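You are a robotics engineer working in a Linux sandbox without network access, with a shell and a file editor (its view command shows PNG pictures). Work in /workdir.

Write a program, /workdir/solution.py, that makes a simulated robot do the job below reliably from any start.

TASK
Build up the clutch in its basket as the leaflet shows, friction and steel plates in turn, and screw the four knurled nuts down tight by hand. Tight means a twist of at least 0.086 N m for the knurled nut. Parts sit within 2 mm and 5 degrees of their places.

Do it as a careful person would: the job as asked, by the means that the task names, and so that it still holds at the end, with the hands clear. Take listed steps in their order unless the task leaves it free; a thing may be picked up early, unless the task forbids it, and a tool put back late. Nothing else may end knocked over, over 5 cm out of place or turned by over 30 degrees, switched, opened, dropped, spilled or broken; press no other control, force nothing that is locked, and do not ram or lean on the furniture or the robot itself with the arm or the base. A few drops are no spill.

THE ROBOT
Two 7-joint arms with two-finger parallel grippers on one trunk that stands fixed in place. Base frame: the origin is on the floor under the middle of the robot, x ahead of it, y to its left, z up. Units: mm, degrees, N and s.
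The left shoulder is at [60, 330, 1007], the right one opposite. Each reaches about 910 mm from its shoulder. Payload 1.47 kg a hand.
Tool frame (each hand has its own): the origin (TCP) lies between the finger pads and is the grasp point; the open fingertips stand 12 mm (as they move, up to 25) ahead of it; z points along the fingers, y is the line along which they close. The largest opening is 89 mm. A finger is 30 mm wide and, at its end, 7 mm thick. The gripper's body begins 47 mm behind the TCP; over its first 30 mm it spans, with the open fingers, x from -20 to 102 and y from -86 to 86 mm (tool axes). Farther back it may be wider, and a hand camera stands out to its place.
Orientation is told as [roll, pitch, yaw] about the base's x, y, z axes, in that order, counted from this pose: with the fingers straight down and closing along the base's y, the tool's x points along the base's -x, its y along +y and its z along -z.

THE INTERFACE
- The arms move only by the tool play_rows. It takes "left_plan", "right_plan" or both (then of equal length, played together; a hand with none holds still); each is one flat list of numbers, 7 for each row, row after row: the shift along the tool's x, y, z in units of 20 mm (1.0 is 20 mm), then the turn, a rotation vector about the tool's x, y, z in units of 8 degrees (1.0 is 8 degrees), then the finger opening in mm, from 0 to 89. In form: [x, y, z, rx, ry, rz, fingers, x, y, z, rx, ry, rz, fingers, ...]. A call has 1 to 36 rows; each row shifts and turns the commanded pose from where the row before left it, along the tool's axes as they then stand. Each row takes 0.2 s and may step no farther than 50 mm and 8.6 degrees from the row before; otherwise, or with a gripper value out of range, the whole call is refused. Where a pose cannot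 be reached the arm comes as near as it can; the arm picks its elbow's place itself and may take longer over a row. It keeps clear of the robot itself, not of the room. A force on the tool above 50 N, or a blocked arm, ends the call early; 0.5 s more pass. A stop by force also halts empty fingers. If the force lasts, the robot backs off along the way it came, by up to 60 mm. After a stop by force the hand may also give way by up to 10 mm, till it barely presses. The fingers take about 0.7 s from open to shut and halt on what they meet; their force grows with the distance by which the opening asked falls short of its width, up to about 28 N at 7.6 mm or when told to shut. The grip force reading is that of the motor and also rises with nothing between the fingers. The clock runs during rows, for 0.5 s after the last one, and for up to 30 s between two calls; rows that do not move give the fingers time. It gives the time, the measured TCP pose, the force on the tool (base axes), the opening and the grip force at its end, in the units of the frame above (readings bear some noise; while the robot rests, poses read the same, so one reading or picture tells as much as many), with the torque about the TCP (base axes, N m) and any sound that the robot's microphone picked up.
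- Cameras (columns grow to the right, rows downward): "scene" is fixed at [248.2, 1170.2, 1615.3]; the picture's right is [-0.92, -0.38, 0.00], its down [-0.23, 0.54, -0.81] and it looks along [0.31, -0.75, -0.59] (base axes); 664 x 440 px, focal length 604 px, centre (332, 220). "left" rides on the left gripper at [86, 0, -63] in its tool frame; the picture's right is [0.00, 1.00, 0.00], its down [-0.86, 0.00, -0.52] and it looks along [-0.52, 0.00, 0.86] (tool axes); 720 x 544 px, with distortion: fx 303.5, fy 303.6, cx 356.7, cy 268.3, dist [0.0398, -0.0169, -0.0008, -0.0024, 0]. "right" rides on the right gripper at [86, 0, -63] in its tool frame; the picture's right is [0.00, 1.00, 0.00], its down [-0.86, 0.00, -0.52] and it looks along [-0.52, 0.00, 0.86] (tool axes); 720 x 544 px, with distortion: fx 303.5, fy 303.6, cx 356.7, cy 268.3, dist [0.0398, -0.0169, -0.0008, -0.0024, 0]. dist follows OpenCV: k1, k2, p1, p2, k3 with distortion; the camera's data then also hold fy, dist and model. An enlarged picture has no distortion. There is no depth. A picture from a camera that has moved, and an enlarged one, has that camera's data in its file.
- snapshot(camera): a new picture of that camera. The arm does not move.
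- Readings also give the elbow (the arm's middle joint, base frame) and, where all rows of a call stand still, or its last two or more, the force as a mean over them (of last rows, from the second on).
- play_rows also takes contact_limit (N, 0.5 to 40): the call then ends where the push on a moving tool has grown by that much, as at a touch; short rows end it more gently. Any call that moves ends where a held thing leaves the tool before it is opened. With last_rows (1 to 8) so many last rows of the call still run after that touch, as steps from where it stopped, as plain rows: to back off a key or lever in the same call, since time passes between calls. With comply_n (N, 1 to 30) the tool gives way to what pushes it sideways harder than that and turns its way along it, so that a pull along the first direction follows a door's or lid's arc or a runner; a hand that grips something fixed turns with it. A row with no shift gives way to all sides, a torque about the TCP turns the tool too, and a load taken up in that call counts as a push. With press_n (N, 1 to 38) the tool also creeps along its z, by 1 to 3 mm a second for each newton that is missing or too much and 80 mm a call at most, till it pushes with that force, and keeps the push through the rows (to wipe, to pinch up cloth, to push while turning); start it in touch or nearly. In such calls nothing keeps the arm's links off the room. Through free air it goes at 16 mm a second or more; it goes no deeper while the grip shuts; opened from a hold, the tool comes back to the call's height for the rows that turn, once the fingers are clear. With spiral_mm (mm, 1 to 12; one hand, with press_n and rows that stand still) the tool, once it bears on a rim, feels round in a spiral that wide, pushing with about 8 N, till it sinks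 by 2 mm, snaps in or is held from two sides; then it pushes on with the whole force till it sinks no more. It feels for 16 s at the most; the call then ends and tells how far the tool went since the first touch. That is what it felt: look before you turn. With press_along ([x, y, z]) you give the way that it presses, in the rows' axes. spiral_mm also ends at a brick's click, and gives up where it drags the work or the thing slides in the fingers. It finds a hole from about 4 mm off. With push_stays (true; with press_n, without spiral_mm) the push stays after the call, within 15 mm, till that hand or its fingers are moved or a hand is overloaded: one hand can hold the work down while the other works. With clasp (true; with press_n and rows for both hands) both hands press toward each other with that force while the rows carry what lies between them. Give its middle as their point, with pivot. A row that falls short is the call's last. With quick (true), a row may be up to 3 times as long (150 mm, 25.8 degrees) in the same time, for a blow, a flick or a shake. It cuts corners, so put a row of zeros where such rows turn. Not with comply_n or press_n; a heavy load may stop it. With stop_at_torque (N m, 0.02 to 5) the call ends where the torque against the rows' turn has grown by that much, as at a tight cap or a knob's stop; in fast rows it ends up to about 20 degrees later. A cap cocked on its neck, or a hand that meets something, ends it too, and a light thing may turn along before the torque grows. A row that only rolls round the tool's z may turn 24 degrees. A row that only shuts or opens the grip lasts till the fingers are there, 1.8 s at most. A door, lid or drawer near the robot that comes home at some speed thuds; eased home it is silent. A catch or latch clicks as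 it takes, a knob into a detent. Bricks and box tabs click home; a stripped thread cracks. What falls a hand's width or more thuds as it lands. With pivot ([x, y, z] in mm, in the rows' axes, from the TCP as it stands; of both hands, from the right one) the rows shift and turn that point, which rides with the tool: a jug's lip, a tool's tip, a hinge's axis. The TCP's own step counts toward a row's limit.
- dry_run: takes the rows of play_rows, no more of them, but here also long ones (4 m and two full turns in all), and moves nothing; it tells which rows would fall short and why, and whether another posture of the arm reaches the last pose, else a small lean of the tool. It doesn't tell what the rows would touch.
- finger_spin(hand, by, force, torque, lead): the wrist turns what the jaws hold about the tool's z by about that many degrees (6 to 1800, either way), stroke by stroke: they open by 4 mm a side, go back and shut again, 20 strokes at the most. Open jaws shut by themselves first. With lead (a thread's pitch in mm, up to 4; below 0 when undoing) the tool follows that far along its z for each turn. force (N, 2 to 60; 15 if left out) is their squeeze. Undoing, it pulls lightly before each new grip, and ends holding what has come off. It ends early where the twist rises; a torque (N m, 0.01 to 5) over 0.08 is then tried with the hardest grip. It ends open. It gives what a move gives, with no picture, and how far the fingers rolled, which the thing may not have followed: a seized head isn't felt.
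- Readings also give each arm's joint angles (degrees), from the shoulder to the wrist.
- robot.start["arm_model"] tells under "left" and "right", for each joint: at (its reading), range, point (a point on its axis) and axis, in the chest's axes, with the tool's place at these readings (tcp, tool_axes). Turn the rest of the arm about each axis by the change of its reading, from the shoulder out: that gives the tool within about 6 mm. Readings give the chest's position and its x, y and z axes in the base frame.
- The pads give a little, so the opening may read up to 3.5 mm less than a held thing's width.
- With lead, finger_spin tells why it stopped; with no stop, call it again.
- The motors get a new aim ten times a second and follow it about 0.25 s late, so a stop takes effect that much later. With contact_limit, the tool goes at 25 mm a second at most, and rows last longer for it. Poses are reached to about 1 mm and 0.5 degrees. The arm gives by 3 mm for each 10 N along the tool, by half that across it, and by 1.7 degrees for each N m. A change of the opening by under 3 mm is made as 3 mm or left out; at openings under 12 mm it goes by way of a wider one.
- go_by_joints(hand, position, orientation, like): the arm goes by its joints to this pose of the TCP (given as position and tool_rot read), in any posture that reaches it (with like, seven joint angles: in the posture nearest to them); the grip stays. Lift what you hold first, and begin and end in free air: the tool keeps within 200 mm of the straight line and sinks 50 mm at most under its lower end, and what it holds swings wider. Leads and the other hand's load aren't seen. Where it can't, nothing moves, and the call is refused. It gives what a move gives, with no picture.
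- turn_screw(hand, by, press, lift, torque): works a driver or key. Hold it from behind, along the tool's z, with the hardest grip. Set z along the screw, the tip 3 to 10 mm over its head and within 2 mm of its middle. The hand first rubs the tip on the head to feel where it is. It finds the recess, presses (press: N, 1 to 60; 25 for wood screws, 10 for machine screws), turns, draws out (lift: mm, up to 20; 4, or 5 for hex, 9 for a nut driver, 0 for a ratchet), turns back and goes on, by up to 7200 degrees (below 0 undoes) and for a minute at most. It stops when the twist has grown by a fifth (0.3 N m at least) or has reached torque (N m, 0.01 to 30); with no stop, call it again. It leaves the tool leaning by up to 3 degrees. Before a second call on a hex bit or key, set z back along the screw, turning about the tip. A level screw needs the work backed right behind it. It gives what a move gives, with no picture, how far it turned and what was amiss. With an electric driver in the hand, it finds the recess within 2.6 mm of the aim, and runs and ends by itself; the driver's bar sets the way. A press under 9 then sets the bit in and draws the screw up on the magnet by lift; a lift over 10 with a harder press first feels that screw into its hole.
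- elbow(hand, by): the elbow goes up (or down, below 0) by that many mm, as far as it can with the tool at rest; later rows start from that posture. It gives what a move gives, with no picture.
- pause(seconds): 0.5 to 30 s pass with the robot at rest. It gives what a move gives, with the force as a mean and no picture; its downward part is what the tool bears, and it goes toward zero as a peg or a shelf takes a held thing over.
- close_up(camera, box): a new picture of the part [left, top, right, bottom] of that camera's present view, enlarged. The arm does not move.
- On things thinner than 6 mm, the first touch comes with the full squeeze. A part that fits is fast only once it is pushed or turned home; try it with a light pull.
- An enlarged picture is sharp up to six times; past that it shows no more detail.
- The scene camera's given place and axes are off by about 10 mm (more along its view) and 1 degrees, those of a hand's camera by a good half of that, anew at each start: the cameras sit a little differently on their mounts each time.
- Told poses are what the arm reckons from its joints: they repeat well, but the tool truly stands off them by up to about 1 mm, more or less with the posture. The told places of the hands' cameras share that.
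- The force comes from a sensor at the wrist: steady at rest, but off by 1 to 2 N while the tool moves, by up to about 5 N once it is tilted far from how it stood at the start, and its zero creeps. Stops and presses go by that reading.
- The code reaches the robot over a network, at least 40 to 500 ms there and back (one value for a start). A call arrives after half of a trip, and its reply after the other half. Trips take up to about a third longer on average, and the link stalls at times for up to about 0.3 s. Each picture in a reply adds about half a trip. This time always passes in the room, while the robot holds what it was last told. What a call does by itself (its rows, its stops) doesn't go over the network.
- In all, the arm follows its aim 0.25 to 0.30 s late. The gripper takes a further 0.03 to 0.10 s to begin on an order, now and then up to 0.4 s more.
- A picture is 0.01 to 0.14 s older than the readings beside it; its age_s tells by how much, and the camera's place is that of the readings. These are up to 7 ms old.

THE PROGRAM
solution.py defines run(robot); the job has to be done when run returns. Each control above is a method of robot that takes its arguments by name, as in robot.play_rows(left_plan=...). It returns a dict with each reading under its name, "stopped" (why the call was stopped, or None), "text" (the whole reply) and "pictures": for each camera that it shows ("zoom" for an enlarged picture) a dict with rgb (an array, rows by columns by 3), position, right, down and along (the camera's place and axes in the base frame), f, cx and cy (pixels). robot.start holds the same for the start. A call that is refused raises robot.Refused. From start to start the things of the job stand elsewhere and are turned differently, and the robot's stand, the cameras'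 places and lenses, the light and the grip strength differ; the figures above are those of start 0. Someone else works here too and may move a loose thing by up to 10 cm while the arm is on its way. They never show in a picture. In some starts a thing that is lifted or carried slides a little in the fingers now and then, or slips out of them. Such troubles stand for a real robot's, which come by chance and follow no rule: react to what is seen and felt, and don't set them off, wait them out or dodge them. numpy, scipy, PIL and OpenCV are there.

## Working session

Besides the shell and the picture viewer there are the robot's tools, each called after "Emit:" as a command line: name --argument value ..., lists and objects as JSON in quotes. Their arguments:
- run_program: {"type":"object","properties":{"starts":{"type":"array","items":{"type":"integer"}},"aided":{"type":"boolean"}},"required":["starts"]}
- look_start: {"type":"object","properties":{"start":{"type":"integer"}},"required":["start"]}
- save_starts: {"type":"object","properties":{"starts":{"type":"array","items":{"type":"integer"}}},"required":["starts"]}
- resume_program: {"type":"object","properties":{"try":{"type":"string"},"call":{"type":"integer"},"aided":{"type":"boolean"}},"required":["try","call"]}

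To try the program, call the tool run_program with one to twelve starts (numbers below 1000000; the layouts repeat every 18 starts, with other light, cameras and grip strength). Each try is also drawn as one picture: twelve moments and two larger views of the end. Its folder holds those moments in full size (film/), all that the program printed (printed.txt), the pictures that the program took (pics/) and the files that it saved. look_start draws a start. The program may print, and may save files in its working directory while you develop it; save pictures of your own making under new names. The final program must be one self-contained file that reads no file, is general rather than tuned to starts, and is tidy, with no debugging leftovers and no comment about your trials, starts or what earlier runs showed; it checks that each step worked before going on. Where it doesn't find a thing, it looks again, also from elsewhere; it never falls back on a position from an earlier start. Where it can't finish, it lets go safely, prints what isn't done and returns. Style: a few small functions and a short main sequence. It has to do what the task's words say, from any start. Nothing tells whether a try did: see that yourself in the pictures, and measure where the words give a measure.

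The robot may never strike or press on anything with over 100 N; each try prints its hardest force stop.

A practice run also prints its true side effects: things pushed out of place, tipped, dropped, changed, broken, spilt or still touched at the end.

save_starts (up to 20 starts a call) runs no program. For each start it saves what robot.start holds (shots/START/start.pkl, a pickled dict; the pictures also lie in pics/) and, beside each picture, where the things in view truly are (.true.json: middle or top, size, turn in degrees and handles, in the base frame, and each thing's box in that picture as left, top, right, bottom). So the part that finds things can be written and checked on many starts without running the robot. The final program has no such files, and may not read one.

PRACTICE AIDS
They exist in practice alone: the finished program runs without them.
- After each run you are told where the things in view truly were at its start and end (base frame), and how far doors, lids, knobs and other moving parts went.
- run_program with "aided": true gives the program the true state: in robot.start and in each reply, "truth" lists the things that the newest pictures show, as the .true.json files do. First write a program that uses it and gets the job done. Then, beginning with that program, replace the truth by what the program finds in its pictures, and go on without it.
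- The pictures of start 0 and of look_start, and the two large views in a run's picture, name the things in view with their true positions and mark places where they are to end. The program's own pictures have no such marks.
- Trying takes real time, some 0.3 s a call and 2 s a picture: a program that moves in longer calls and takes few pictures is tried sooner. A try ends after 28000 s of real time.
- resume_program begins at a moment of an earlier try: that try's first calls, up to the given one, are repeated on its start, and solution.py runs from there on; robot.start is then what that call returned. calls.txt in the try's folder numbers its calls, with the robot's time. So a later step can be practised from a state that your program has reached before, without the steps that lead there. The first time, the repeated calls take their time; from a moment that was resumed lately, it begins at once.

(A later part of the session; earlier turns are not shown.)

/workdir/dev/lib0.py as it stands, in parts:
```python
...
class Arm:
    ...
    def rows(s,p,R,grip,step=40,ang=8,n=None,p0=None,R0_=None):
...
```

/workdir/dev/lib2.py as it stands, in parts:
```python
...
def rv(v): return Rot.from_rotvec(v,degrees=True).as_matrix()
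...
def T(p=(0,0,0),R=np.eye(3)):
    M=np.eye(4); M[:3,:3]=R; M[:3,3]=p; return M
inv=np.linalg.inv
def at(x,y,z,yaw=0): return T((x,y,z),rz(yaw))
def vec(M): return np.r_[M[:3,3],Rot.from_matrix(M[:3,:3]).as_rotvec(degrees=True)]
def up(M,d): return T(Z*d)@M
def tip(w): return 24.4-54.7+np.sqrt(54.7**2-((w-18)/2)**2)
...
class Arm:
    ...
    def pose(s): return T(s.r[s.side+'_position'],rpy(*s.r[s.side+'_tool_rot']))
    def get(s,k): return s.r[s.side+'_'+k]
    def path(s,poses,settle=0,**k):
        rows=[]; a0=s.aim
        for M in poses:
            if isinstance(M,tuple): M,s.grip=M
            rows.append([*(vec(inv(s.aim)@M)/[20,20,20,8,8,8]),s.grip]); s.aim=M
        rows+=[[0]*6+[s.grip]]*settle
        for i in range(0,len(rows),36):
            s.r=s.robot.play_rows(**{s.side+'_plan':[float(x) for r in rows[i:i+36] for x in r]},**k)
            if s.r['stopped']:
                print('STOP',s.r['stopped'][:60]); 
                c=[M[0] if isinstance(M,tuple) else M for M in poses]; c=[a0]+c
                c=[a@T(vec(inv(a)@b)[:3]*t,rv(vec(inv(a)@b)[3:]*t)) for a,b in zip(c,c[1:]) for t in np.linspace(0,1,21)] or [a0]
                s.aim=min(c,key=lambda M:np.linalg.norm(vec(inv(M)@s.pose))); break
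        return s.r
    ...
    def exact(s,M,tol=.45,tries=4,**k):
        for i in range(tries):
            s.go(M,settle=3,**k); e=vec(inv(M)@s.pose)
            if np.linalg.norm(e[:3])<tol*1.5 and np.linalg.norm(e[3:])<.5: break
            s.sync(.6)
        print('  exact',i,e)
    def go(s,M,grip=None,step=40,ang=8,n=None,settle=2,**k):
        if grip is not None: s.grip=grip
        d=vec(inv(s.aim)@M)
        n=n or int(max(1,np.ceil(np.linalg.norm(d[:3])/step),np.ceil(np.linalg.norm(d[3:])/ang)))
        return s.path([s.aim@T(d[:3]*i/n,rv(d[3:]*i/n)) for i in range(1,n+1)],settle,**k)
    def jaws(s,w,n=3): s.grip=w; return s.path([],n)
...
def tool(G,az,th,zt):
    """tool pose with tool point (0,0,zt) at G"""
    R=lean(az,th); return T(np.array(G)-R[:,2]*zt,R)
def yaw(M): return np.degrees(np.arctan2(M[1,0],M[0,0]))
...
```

View /workdir/dev/show.png

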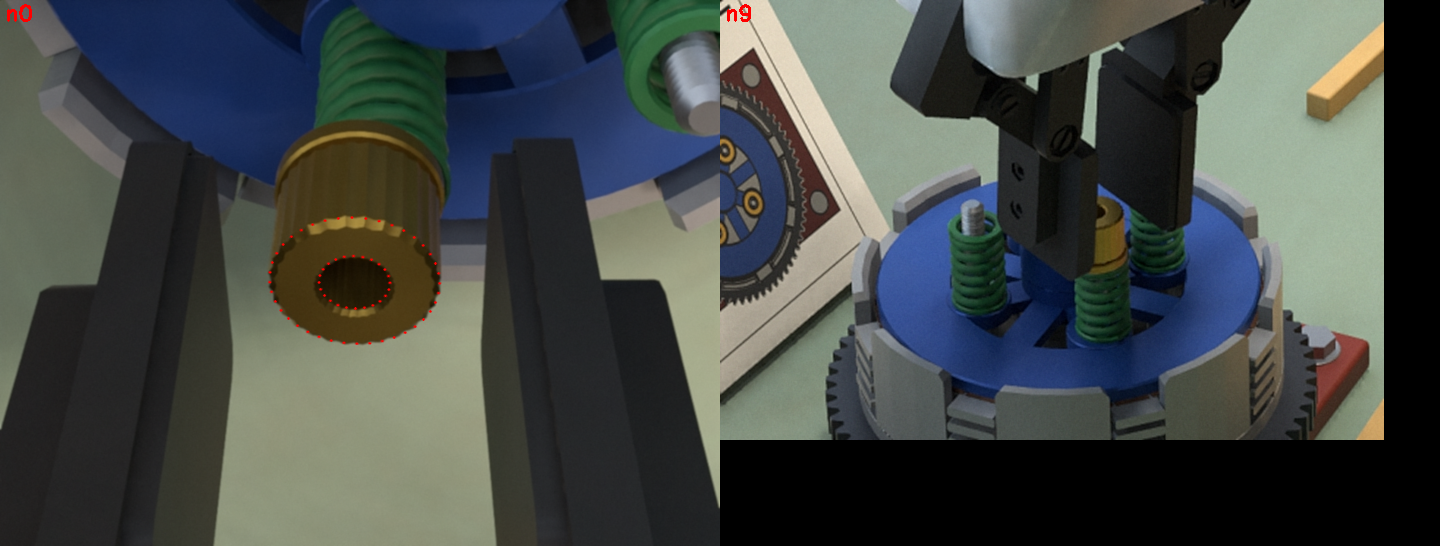

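```bash
cd /workdir; python3 - <<'EOF'
s=open('dev/lib2.py').read()
s=s.replace("rows.append([*(vec(inv(s.aim)@M)/[20,20,20,8,8,8]),s.grip]); s.aim=M","d=vec(inv(s.aim)@M); d=np.r_[d[:3].round(1),d[3:].round(2)]; rows.append([*(d/[20,20,20,8,8,8]),s.grip]); s.aim=s.aim@T(d[:3],rv(d[3:]))")
open('dev/lib2.py','w').write(s)
EOF
cat > dev/t9.py <<'EOF'
def run(robot):
    L=Arm(robot,'left')
    S=np.array([767.8,176.7,834.5]); th=18
    def tw():
        F=np.array(L.get('force')); M=np.array(L.get('moment'))+np.cross((L.pose[:3,3]-S)/1000,F); return F,M
    L.go(up(L.aim,15))
    for k in range(4):
        L.exact(tool(S,30,th,tip(16)),grip=23); print('open',*tw()); L.jaws(0,3); print('grip',*tw(),L.get('gripper_width'))
        for i in range(1,11):
            L.go(tool(S,30-8*i,th,tip(16)),n=1,ang=9,settle=2); print(k,8*i,round(yaw(L.pose),1),*tw(),L.get('gripper_width'),L.r['text'].split('chest axes')[1][60:].strip())
        L.jaws(23,3); print('rel',*tw())
        print([ (t['centre'],t['yaw']) for t in robot.snapshot(camera='left')['truth'] if t['name']=='knurled nut' and t['centre'][2]>800])
EOF
cat dev/lib2.py dev/t9.py > solution.py
```

```text
(no output)
```

Emit:
resume_program --try "018_start0" --call 380 --aided true

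```text
start 0: the program ran to its end; ended at 816 s after 61 calls; force stops 0; side effects: none; picture: runs/020_start0/film.png
truly, at the start (base frame, mm): clutch hub middle [611.0, 217.0, 769.0], turned -83.0 degrees; friction plate middle [602.0, 371.0, 751.0], turned -72.0 degrees; steel plate middle [618.0, -57.0, 750.0], turned -90.0 degrees; friction plate middle [612.0, 510.0, 751.0], turned -72.0 degrees; steel plate middle [602.0, -196.0, 750.0], turned -76.0 degrees; friction plate middle [745.0, 360.0, 751.0], turned -72.0 degrees; steel plate middle [761.0, -74.0, 750.0], turned -62.0 degrees; friction plate middle [756.0, 500.0, 751.0], turned -72.0 degrees; pressure plate middle [745.0, -213.0, 760.0], turned -87.0 degrees; clutch lifter middle [653.0, 83.0, 755.0], turned -88.0 degrees; clutch spring middle [654.0, 43.0, 770.0], turned -88.0 degrees; clutch spring middle [695.0, 124.0, 770.0], turned -88.0 degrees; clutch spring middle [697.0, 84.0, 770.0], turned -88.0 degrees; clutch spring middle [698.0, 44.0, 770.0], turned -88.0 degrees; knurled nut middle [607.0, 121.0, 765.0], turned -178.0 degrees; knurled nut middle [609.0, 81.0, 765.0], turned -178.0 degrees
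truly, at the end (base frame, mm): clutch hub middle [785.0, 160.0, 805.0], turned -90.0 degrees; friction plate middle [785.0, 160.0, 782.0], turned -91.0 degrees; friction plate middle [785.0, 159.0, 787.0], turned 45.0 degrees; friction plate middle [785.0, 159.0, 792.0], turned -135.0 degrees; friction plate middle [785.0, 159.0, 797.0], turned -135.0 degrees; pressure plate middle [785.0, 159.0, 809.0], turned -90.0 degrees; clutch spring middle [766.0, 176.0, 815.0], turned -94.0 degrees; clutch spring middle [767.0, 142.0, 815.0], turned -90.0 degrees; clutch spring middle [802.0, 178.0, 815.0], turned -91.0 degrees; clutch spring middle [802.0, 141.0, 816.0], turned -90.0 degrees; knurled nut middle [768.0, 177.0, 834.0], turned -158.0 degrees; knurled nut middle [609.0, 81.0, 765.0], turned -178.0 degrees; knurled nut middle [610.0, 41.0, 765.0], turned -178.0 degrees; knurled nut middle [651.0, 123.0, 765.0], turned -178.0 degrees; sprocket carrier middle [685.0, -390.0, 829.0], turned -90.0 degrees; parts board middle [653.0, 83.0, 749.0], turned -88.0 degrees
.9 
0 64 -34.0 [-0.6 -0.9 -0.1] [ 0.2  -0.12  0.14] 15.9 
0 72 -41.9 [-0.7 -0.6  0.1] [ 0.15 -0.14  0.09] 15.9 
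0 80 -49.8 [-0.6 -0.7  0.2] [ 0.18 -0.12  0.15] 15.9 
rel [-0.6 -1.1  0. ] [ 0.2  -0.08  0.08]
[([768.0, 178.0, 834.0], -74.0)]
  exact 0 [-0.31 -0.38 -0.1  -0.09 -0.2   0.29]
open [-1.  -0.7  0. ] [ 0.14 -0.14  0.03]
grip [-1.1  0.1  0.3] [ 0.12 -0.14  0.07] 15.7
1 8 22.3 [-2.   1.4  0.3] [ 0.06 -0.19  0.04] 15.7 
1 16 14.0 [-2.7  1.4  0.4] [ 0.09 -0.19  0.09] 15.7 , 1.0]]
1 24 6.1 [-2.6  1.7  0.1] [ 0.09 -0.19  0.12] 15.7 
1 32 -1.8 [-0.9  1.4  0.3] [ 0.11 -0.1   0.1 ] 15.7 
1 40 -9.9 [-2.5  2.   0.1] [ 0.04 -0.15  0.14] 15.7 
1 48 -17.9 [-0.4  0.5  0.2] [ 0.11 -0.1   0.14] 15.7 
1 56 -25.9 [-0.5 -0.1 -0.1] [ 0.17 -0.13  0.15] 15.7 
1 64 -33.8 [-3.3 -0.3  0.4] [ 0.18 -0.13  0.14] 15.7 
1 72 -41.9 [-0.3 -0.7 -0.1] [ 0.17 -0.13  0.15] 15.9 
1 80 -49.9 [-0.4  0.5 -0.1] [ 0.12 -0.12  0.14] 15.9 
rel [-0.9 -1.2 -0.1] [ 0.2  -0.13  0.09]
[([768.0, 177.0, 834.0], -140.0)]
  exact 3 [-0.21 -0.11 -0.18 -0.1   0.    0.  ]
open [-0.9 -0.9 -0.1] [ 0.16 -0.13  0.04]
grip [-2.4 -0.1  0.1] [ 0.18 -0.15  0.01] 15.7
2 8 22.1 [-0.1  1.4 -0.2] [ 0.1  -0.15  0.11] 15.9 , 1.0]]
2 16 14.0 [-1.1 -0.1  0.1] [ 0.17 -0.08  0.07] 15.9 
2 24 5.9 [-0.9  0.5 -0.3] [ 0.13 -0.1   0.12] 15.7 
2 32 -1.8 [-1.9  1.3 -0.8] [ 0.17 -0.11  0.16] 15.9 
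2 40 -9.8 [-2.3  1.6 -0.1] [ 0.1  -0.13  0.14] 15.9 
2 48 -17.9 [ 1.1  0.4 -1.5] [ 0.2  -0.1   0.09] 15.9 
2 56 -25.8 [-0.5  0.  -0.3] [ 0.19 -0.09  0.13] 15.7 
2 64 -34.0 [-2.1  1.2 -0.4] [ 0.17 -0.11  0.12] 15.9 
2 72 -42.0 [ 1.3 -0.3  0.8] [ 0.16 -0.06  0.1 ] 15.9 
2 80 -49.9 [0.5 0.4 2.3] [ 0.12 -0.07  0.12] 15.7 
rel [-0.6 -0.6 -0.1] [ 0.11 -0.08  0.06]
[([768.0, 177.0, 834.0], -151.0)]
  exact 1 [ 0.   -0.41  0.1   0.27  0.1   0.09]
open [-1.2 -0.8  0.1] [ 0.14 -0.17  0.02]
grip [-1.9 -0.5  0.2] [ 0.12 -0.1   0.03] 15.9
3 8 22.3 [-0.9  0.5 -0.3] [ 0.12 -0.15  0.08] 15.9 , 1.0]]
3 16 14.4 [-0.7  1.  -0.5] [ 0.13 -0.13  0.12] 15.7 , 1.0]]
3 24 6.3 [-1.5  0.2 -0.4] [ 0.18 -0.09  0.11] 15.9 
3 32 -2.0 [-0.8  0.4 -0.2] [ 0.16 -0.1   0.12] 15.9 
3 40 -9.9 [ 1.   0.1 -1. ] [ 0.15 -0.09  0.17] 15.7 
3 48 -17.7 [-0.6  0.5 -0.5] [ 0.15 -0.1   0.13] 15.9 
3 56 -26.0 [-0.6  0.2 -0.4] [ 0.12 -0.1   0.12] 15.9 
3 64 -34.0 [-1.4 -0.3 -0.5] [ 0.19 -0.14  0.13] 15.7 
3 72 -41.7 [-1.9 -1.   1. ] [ 0.18 -0.14  0.13] 15.9 
3 80 -49.9 [-0.9 -0.4  2.3] [ 0.17 -0.1   0.13] 15.9 
rel [-0.8 -0.8 -0.1] [ 0.15 -0.12  0.07]
[([768.0, 177.0, 834.0], -158.0)]
```

```bash
cd /workdir; cat runs/020_start0/printed.txt
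```

```text
  exact 0 [ 0.07  0.04 -0.19 -0.1   0.1   0.  ]
open [-0.9 -0.8  0.2] [ 0.14 -0.11  0.03]
grip [-2.2  1.   0.4] [ 0.09 -0.17  0.02] 15.9
0 8 22.2 [-1.7  0.4  0.2] [ 0.12 -0.17  0.06] 15.9 
0 16 14.2 [-1.6  0.7 -0.1] [ 0.14 -0.15  0.06] 15.9 
0 24 6.1 [-1.1  0.6  0.2] [ 0.11 -0.13  0.09] 15.9 
0 32 -1.7 [-1.   0.1 -0.1] [ 0.17 -0.12  0.11] 15.9 
0 40 -9.9 [-1.2  0.1  0.1] [ 0.19 -0.14  0.11] 15.9 
0 48 -18.0 [-0.8  0.3  0.1] [ 0.15 -0.12  0.08] 15.9 
0 56 -25.9 [-0.6 -0.3  0.1] [ 0.18 -0.16  0.11] 15.9 
0 64 -34.0 [-0.6 -0.9 -0.1] [ 0.2  -0.12  0.14] 15.9 
0 72 -41.9 [-0.7 -0.6  0.1] [ 0.15 -0.14  0.09] 15.9 
0 80 -49.8 [-0.6 -0.7  0.2] [ 0.18 -0.12  0.15] 15.9 
rel [-0.6 -1.1  0. ] [ 0.2  -0.08  0.08]
[([768.0, 178.0, 834.0], -74.0)]
  exact 0 [-0.31 -0.38 -0.1  -0.09 -0.2   0.29]
open [-1.  -0.7  0. ] [ 0.14 -0.14  0.03]
grip [-1.1  0.1  0.3] [ 0.12 -0.14  0.07] 15.7
1 8 22.3 [-2.   1.4  0.3] [ 0.06 -0.19  0.04] 15.7 
1 16 14.0 [-2.7  1.4  0.4] [ 0.09 -0.19  0.09] 15.7 , 1.0]]
1 24 6.1 [-2.6  1.7  0.1] [ 0.09 -0.19  0.12] 15.7 
1 32 -1.8 [-0.9  1.4  0.3] [ 0.11 -0.1   0.1 ] 15.7 
1 40 -9.9 [-2.5  2.   0.1] [ 0.04 -0.15  0.14] 15.7 
1 48 -17.9 [-0.4  0.5  0.2] [ 0.11 -0.1   0.14] 15.7 
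1 56 -25.9 [-0.5 -0.1 -0.1] [ 0.17 -0.13  0.15] 15.7 
1 64 -33.8 [-3.3 -0.3  0.4] [ 0.18 -0.13  0.14] 15.7 
1 72 -41.9 [-0.3 -0.7 -0.1] [ 0.17 -0.13  0.15] 15.9 
1 80 -49.9 [-0.4  0.5 -0.1] [ 0.12 -0.12  0.14] 15.9 
rel [-0.9 -1.2 -0.1] [ 0.2  -0.13  0.09]
[([768.0, 177.0, 834.0], -140.0)]
  exact 3 [-0.21 -0.11 -0.18 -0.1   0.    0.  ]
open [-0.9 -0.9 -0.1] [ 0.16 -0.13  0.04]
grip [-2.4 -0.1  0.1] [ 0.18 -0.15  0.01] 15.7
2 8 22.1 [-0.1  1.4 -0.2] [ 0.1  -0.15  0.11] 15.9 , 1.0]]
2 16 14.0 [-1.1 -0.1  0.1] [ 0.17 -0.08  0.07] 15.9 
2 24 5.9 [-0.9  0.5 -0.3] [ 0.13 -0.1   0.12] 15.7 
2 32 -1.8 [-1.9  1.3 -0.8] [ 0.17 -0.11  0.16] 15.9 
2 40 -9.8 [-2.3  1.6 -0.1] [ 0.1  -0.13  0.14] 15.9 
2 48 -17.9 [ 1.1  0.4 -1.5] [ 0.2  -0.1   0.09] 15.9 
2 56 -25.8 [-0.5  0.  -0.3] [ 0.19 -0.09  0.13] 15.7 
2 64 -34.0 [-2.1  1.2 -0.4] [ 0.17 -0.11  0.12] 15.9 
2 72 -42.0 [ 1.3 -0.3  0.8] [ 0.16 -0.06  0.1 ] 15.9 
2 80 -49.9 [0.5 0.4 2.3] [ 0.12 -0.07  0.12] 15.7 
rel [-0.6 -0.6 -0.1] [ 0.11 -0.08  0.06]
[([768.0, 177.0, 834.0], -151.0)]
  exact 1 [ 0.   -0.41  0.1   0.27  0.1   0.09]
open [-1.2 -0.8  0.1] [ 0.14 -0.17  0.02]
grip [-1.9 -0.5  0.2] [ 0.12 -0.1   0.03] 15.9
3 8 22.3 [-0.9  0.5 -0.3] [ 0.12 -0.15  0.08] 15.9 , 1.0]]
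3 16 14.4 [-0.7  1.  -0.5] [ 0.13 -0.13  0.12] 15.7 , 1.0]]
3 24 6.3 [-1.5  0.2 -0.4] [ 0.18 -0.09  0.11] 15.9 
3 32 -2.0 [-0.8  0.4 -0.2] [ 0.16 -0.1   0.12] 15.9 
3 40 -9.9 [ 1.   0.1 -1. ] [ 0.15 -0.09  0.17] 15.7 
3 48 -17.7 [-0.6  0.5 -0.5] [ 0.15 -0.1   0.13] 15.9 
3 56 -26.0 [-0.6  0.2 -0.4] [ 0.12 -0.1   0.12] 15.9 
3 64 -34.0 [-1.4 -0.3 -0.5] [ 0.19 -0.14  0.13] 15.7 
3 72 -41.7 [-1.9 -1.   1. ] [ 0.18 -0.14  0.13] 15.9 
3 80 -49.9 [-0.9 -0.4  2.3] [ 0.17 -0.1   0.13] 15.9 
rel [-0.8 -0.8 -0.1] [ 0.15 -0.12  0.07]
[([768.0, 177.0, 834.0], -158.0)]
```

```bash
cd /workdir; for r in runs/01[0-9]* runs/020*; do echo $r $(stat -c '%y' $r/solution.py | cut -c12-19) $(stat -c '%y' $r/film.png | cut -c12-19) first-file $(ls -tr $r | head -3 | tr '\n' ' ') $(tail -1 $r/calls.txt); done; ls -la --time-style=full-iso runs/020_start0 runs/020_start0/pics | cut -c30-120; ls -la --time-style=full-iso runs/016_start0/*.pkl | cut -c43-120 | sort | awk 'NR%4==1'
```

```text
runs/010_start0 11:39:24 00:00:00 first-file film.png calls.txt solution.py 21 36.4 s close_up
runs/011_start0 11:42:37 00:00:00 first-file film.png calls.txt solution.py 44 68.2 s close_up
runs/012_start0 11:45:51 00:00:00 first-file film.png calls.txt solution.py 40 65.7 s close_up
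runs/013_start0 11:47:33 00:00:00 first-file film.png calls.txt solution.py 40 65.7 s close_up
runs/014_start0 11:51:16 00:00:00 first-file film.png calls.txt solution.py 190 289.4 s play_rows
runs/015_start0 12:00:58 00:00:00 first-file film.png calls.txt solution.py 326 498.8 s play_rows
runs/016_start0 12:16:32 00:00:00 first-file film.png calls.txt solution.py 313 477.9 s play_rows
runs/017_start0 12:23:19 00:00:00 first-file film.png calls.txt solution.py 366 574.5 s play_rows
runs/018_start0 12:33:39 00:00:00 first-file film.png calls.txt solution.py 383 724.1 s close_up
runs/019_start0 12:43:14 00:00:00 first-file film.png calls.txt solution.py 392 811.2 s close_up
runs/020_start0 12:50:48 00:00:00 first-file film.png calls.txt solution.py 441 816.1 s snapshot


4096 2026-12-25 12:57:33.451998056 +0000 .
4096 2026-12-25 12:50:48.227980964 +0000 ..
9424 1970-01-01 00:00:00.000000000 +0000 calls.txt
4096 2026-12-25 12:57:33.443998055 +0000 film
2581 1970-01-01 00:00:00.000000000 +0000 film.png
4096 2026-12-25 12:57:09.905435899 +0000 pics
3004 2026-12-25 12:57:09.911997063 +0000 printed.txt
2153 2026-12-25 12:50:48.233343576 +0000 solution.py



96 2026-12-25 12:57:09.905435899 +0000 .
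96 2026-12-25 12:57:33.451998056 +0000 ..
78 1970-01-01 00:00:00.000000000 +0000 458_left.json
74 1970-01-01 00:00:00.000000000 +0000 458_left.png
78 1970-01-01 00:00:00.000000000 +0000 472_left.json
37 1970-01-01 00:00:00.000000000 +0000 472_left.png
76 1970-01-01 00:00:00.000000000 +0000 490_left.json
32 1970-01-01 00:00:00.000000000 +0000 490_left.png
79 1970-01-01 00:00:00.000000000 +0000 506_left.json
05 1970-01-01 00:00:00.000000000 +0000 506_left.png
5 12:16:41.101402194 +0000 runs/016_start0/hub.pkl
5 12:17:12.149187371 +0000 runs/016_start0/ld.pkl
5 12:17:56.024122133 +0000 runs/016_start0/pa.pkl
5 12:18:46.245389754 +0000 runs/016_start0/pe.pkl
5 12:19:54.799111057 +0000 runs/016_start0/sp1a.pkl
5 12:21:01.908529478 +0000 runs/016_start0/sp2b.pkl
5 12:21:56.572354196 +0000 runs/016_start0/sp3e.pkl
```

```bash
cd /workdir; cat > dev/t10.py <<'EOF'
import time
def run(robot):
    L=Arm(robot,'left'); t0=time.time()
    S=np.array([767.8,176.7,833.5])
    def nut(): return [t['yaw'] for t in robot.snapshot(camera='left')['truth'] if t['name']=='knurled nut' and t['centre'][2]>800]
    def pose(az): 
        M=tool(S,-13,3,tip(16)); return T(S)@at(0,0,0,az)@T(-S)@M
    def mz(): return round(L.get('moment')[2]+np.cross((L.pose[:3,3]-S)/1000,L.get('force'))[2],3)
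    L.exact(pose(30),grip=23); print(time.time()-t0)
    for tq in (.02,.03):
        L.go(pose(30),settle=1); L.go(pose(-30),ang=5,settle=0,stop_at_torque=tq); print('open',tq,round(yaw(L.pose)+13),mz())
    for tq in (.04,.06,.07,.08,.09,.1,.11,.12,.14,.16):
        for k in range(3):
            L.go(pose(30),grip=23,settle=1); b=mz(); L.jaws(0,2); L.go(pose(-30),ang=5,settle=0,stop_at_torque=tq); st=L.r['stopped']; m=mz(); a=round(30-13-yaw(L.pose)); L.jaws(23,2)
            print('tq',tq,'turned',a,'stop',bool(st),'mz',round(m-b,3),'nut',nut(),round(time.time()-t0),L.r['clock'])
            if st or tq>.085: break
    L.go(pose(0))
    for tq in (.15,.25):
        L.r=robot.finger_spin(hand='left',by=180,lead=1.0,torque=tq,force=60); print(L.r['text'][L.r['text'].index('chest axes')+60:],nut(),round(time.time()-t0),L.r['clock'])
EOF
cat dev/lib2.py dev/t10.py > solution.py
```

```text
(no output)
```

Emit:
resume_program --try "018_start0" --call 380 --aided true

```text
start 0: the program ran to its end; ended at 842 s after 60 calls; force stops 0; side effects: none; picture: runs/021_start0/film.png
truly, at the start (base frame, mm): clutch hub middle [611.0, 217.0, 769.0], turned -83.0 degrees; friction plate middle [602.0, 371.0, 751.0], turned -72.0 degrees; steel plate middle [618.0, -57.0, 750.0], turned -90.0 degrees; friction plate middle [612.0, 510.0, 751.0], turned -72.0 degrees; steel plate middle [602.0, -196.0, 750.0], turned -76.0 degrees; friction plate middle [745.0, 360.0, 751.0], turned -72.0 degrees; steel plate middle [761.0, -74.0, 750.0], turned -62.0 degrees; friction plate middle [756.0, 500.0, 751.0], turned -72.0 degrees; pressure plate middle [745.0, -213.0, 760.0], turned -87.0 degrees; clutch lifter middle [653.0, 83.0, 755.0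], turned -88.0 degrees; clutch spring middle [654.0, 43.0, 770.0], turned -88.0 degrees; clutch spring middle [695.0, 124.0, 770.0], turned -88.0 degrees; clutch spring middle [697.0, 84.0, 770.0], turned -88.0 degrees; clutch spring middle [698.0, 44.0, 770.0], turned -88.0 degrees; knurled nut middle [607.0, 121.0, 765.0], turned -178.0 degrees; knurled nut middle [609.0, 81.0, 765.0], turned -178.0 degrees
truly, at the end (base frame, mm): clutch hub middle [785.0, 160.0, 805.0], turned -90.0 degrees; friction plate middle [785.0, 160.0, 782.0], turned -90.0 degrees; friction plate middle [785.0, 160.0, 787.0], turned 45.0 degrees; friction plate middle [785.0, 160.0, 792.0], turned -135.0 degrees; friction plate middle [785.0, 160.0, 797.0], turned -135.0 degrees; pressure plate middle [785.0, 159.0, 809.0], turned -90.0 degrees; clutch spring middle [766.0, 176.0, 815.0], turned -93.0 degrees; clutch spring middle [767.0, 142.0, 815.0], turned -90.0 degrees; clutch spring middle [802.0, 178.0, 815.0], turned -91.0 degrees; clutch spring middle [802.0, 142.0, 816.0], turned -90.0 degrees; knurled nut middle [767.0, 178.0, 834.0], turned -168.0 degrees; knurled nut middle [609.0, 81.0, 765.0], turned -178.0 degrees; knurled nut middle [610.0, 41.0, 765.0], turned -178.0 degrees; knurled nut middle [651.0, 123.0, 765.0], turned -178.0 degrees; sprocket carrier middle [685.0, -390.0, 829.0], turned -90.0 degrees; parts board middle [653.0, 83.0, 749.0], turned -88.0 degrees
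  exact 0 [-0.28 -0.37 -0.06 -0.09 -0.1  -0.1 ]
1.9512453079223633
STOP stopped in row 8 (left hand): the torque grew by the amount 
open 0.02 -2 0.031
open 0.03 -30 0.031
STOP stopped in row 3 (left hand): the torque grew by the amount 
tq 0.04 turned 8 stop True mz -0.02 nut [-6.0] 26 740.8
STOP stopped in row 3 (left hand): the torque grew by the amount 
tq 0.06 turned 6 stop True mz -0.02 nut [-11.0] 41 746.8
STOP stopped in row 3 (left hand): the torque grew by the amount 
tq 0.07 turned 12 stop True mz -0.03 nut [-23.0] 55 752.9
STOP stopped in row 7 (left hand): the torque grew by the amount 
tq 0.08 turned 28 stop True mz -0.039 nut [-45.0] 81 760.9
STOP stopped in row 3 (left hand): the torque grew by the amount 
tq 0.09 turned 10 stop True mz -0.03 nut [-55.0] 95 767.5
STOP stopped in row 3 (left hand): the torque grew by the amount 
tq 0.1 turned 9 stop True mz -0.051 nut [-64.0] 109 773.5
STOP stopped in row 3 (left hand): the torque grew by the amount 
tq 0.11 turned 10 stop True mz -0.039 nut [-70.0] 124 779.6
STOP stopped in row 7 (left hand): the torque grew by the amount 
tq 0.12 turned 29 stop True mz -0.05 nut [-87.0] 146 787.5
tq 0.14 turned 60 stop False mz 0.131 nut [-140.0] 175 797.4
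STOP stopped in row 4 (left hand): the torque grew by the amount 
tq 0.16 turned 13 stop True mz -0.03 nut [-141.0] 191 805.1
0]]
fingers rolled: 27.0
strokes: 2
stopped: the twist at the wrist rose to the torque asked for [-144.0] 232 821.6
0]]
fingers rolled: 180.0
strokes: 3 [-168.0] 281 841.7
```

```bash
cd /workdir; cat runs/021_start0/printed.txt
```

```text
  exact 0 [-0.28 -0.37 -0.06 -0.09 -0.1  -0.1 ]
1.9512453079223633
STOP stopped in row 8 (left hand): the torque grew by the amount 
open 0.02 -2 0.031
open 0.03 -30 0.031
STOP stopped in row 3 (left hand): the torque grew by the amount 
tq 0.04 turned 8 stop True mz -0.02 nut [-6.0] 26 740.8
STOP stopped in row 3 (left hand): the torque grew by the amount 
tq 0.06 turned 6 stop True mz -0.02 nut [-11.0] 41 746.8
STOP stopped in row 3 (left hand): the torque grew by the amount 
tq 0.07 turned 12 stop True mz -0.03 nut [-23.0] 55 752.9
STOP stopped in row 7 (left hand): the torque grew by the amount 
tq 0.08 turned 28 stop True mz -0.039 nut [-45.0] 81 760.9
STOP stopped in row 3 (left hand): the torque grew by the amount 
tq 0.09 turned 10 stop True mz -0.03 nut [-55.0] 95 767.5
STOP stopped in row 3 (left hand): the torque grew by the amount 
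tq 0.1 turned 9 stop True mz -0.051 nut [-64.0] 109 773.5
STOP stopped in row 3 (left hand): the torque grew by the amount 
tq 0.11 turned 10 stop True mz -0.039 nut [-70.0] 124 779.6
STOP stopped in row 7 (left hand): the torque grew by the amount 
tq 0.12 turned 29 stop True mz -0.05 nut [-87.0] 146 787.5
tq 0.14 turned 60 stop False mz 0.131 nut [-140.0] 175 797.4
STOP stopped in row 4 (left hand): the torque grew by the amount 
tq 0.16 turned 13 stop True mz -0.03 nut [-141.0] 191 805.1
0]]
fingers rolled: 27.0
strokes: 2
stopped: the twist at the wrist rose to the torque asked for [-144.0] 232 821.6
0]]
fingers rolled: 180.0
strokes: 3 [-168.0] 281 841.7
```

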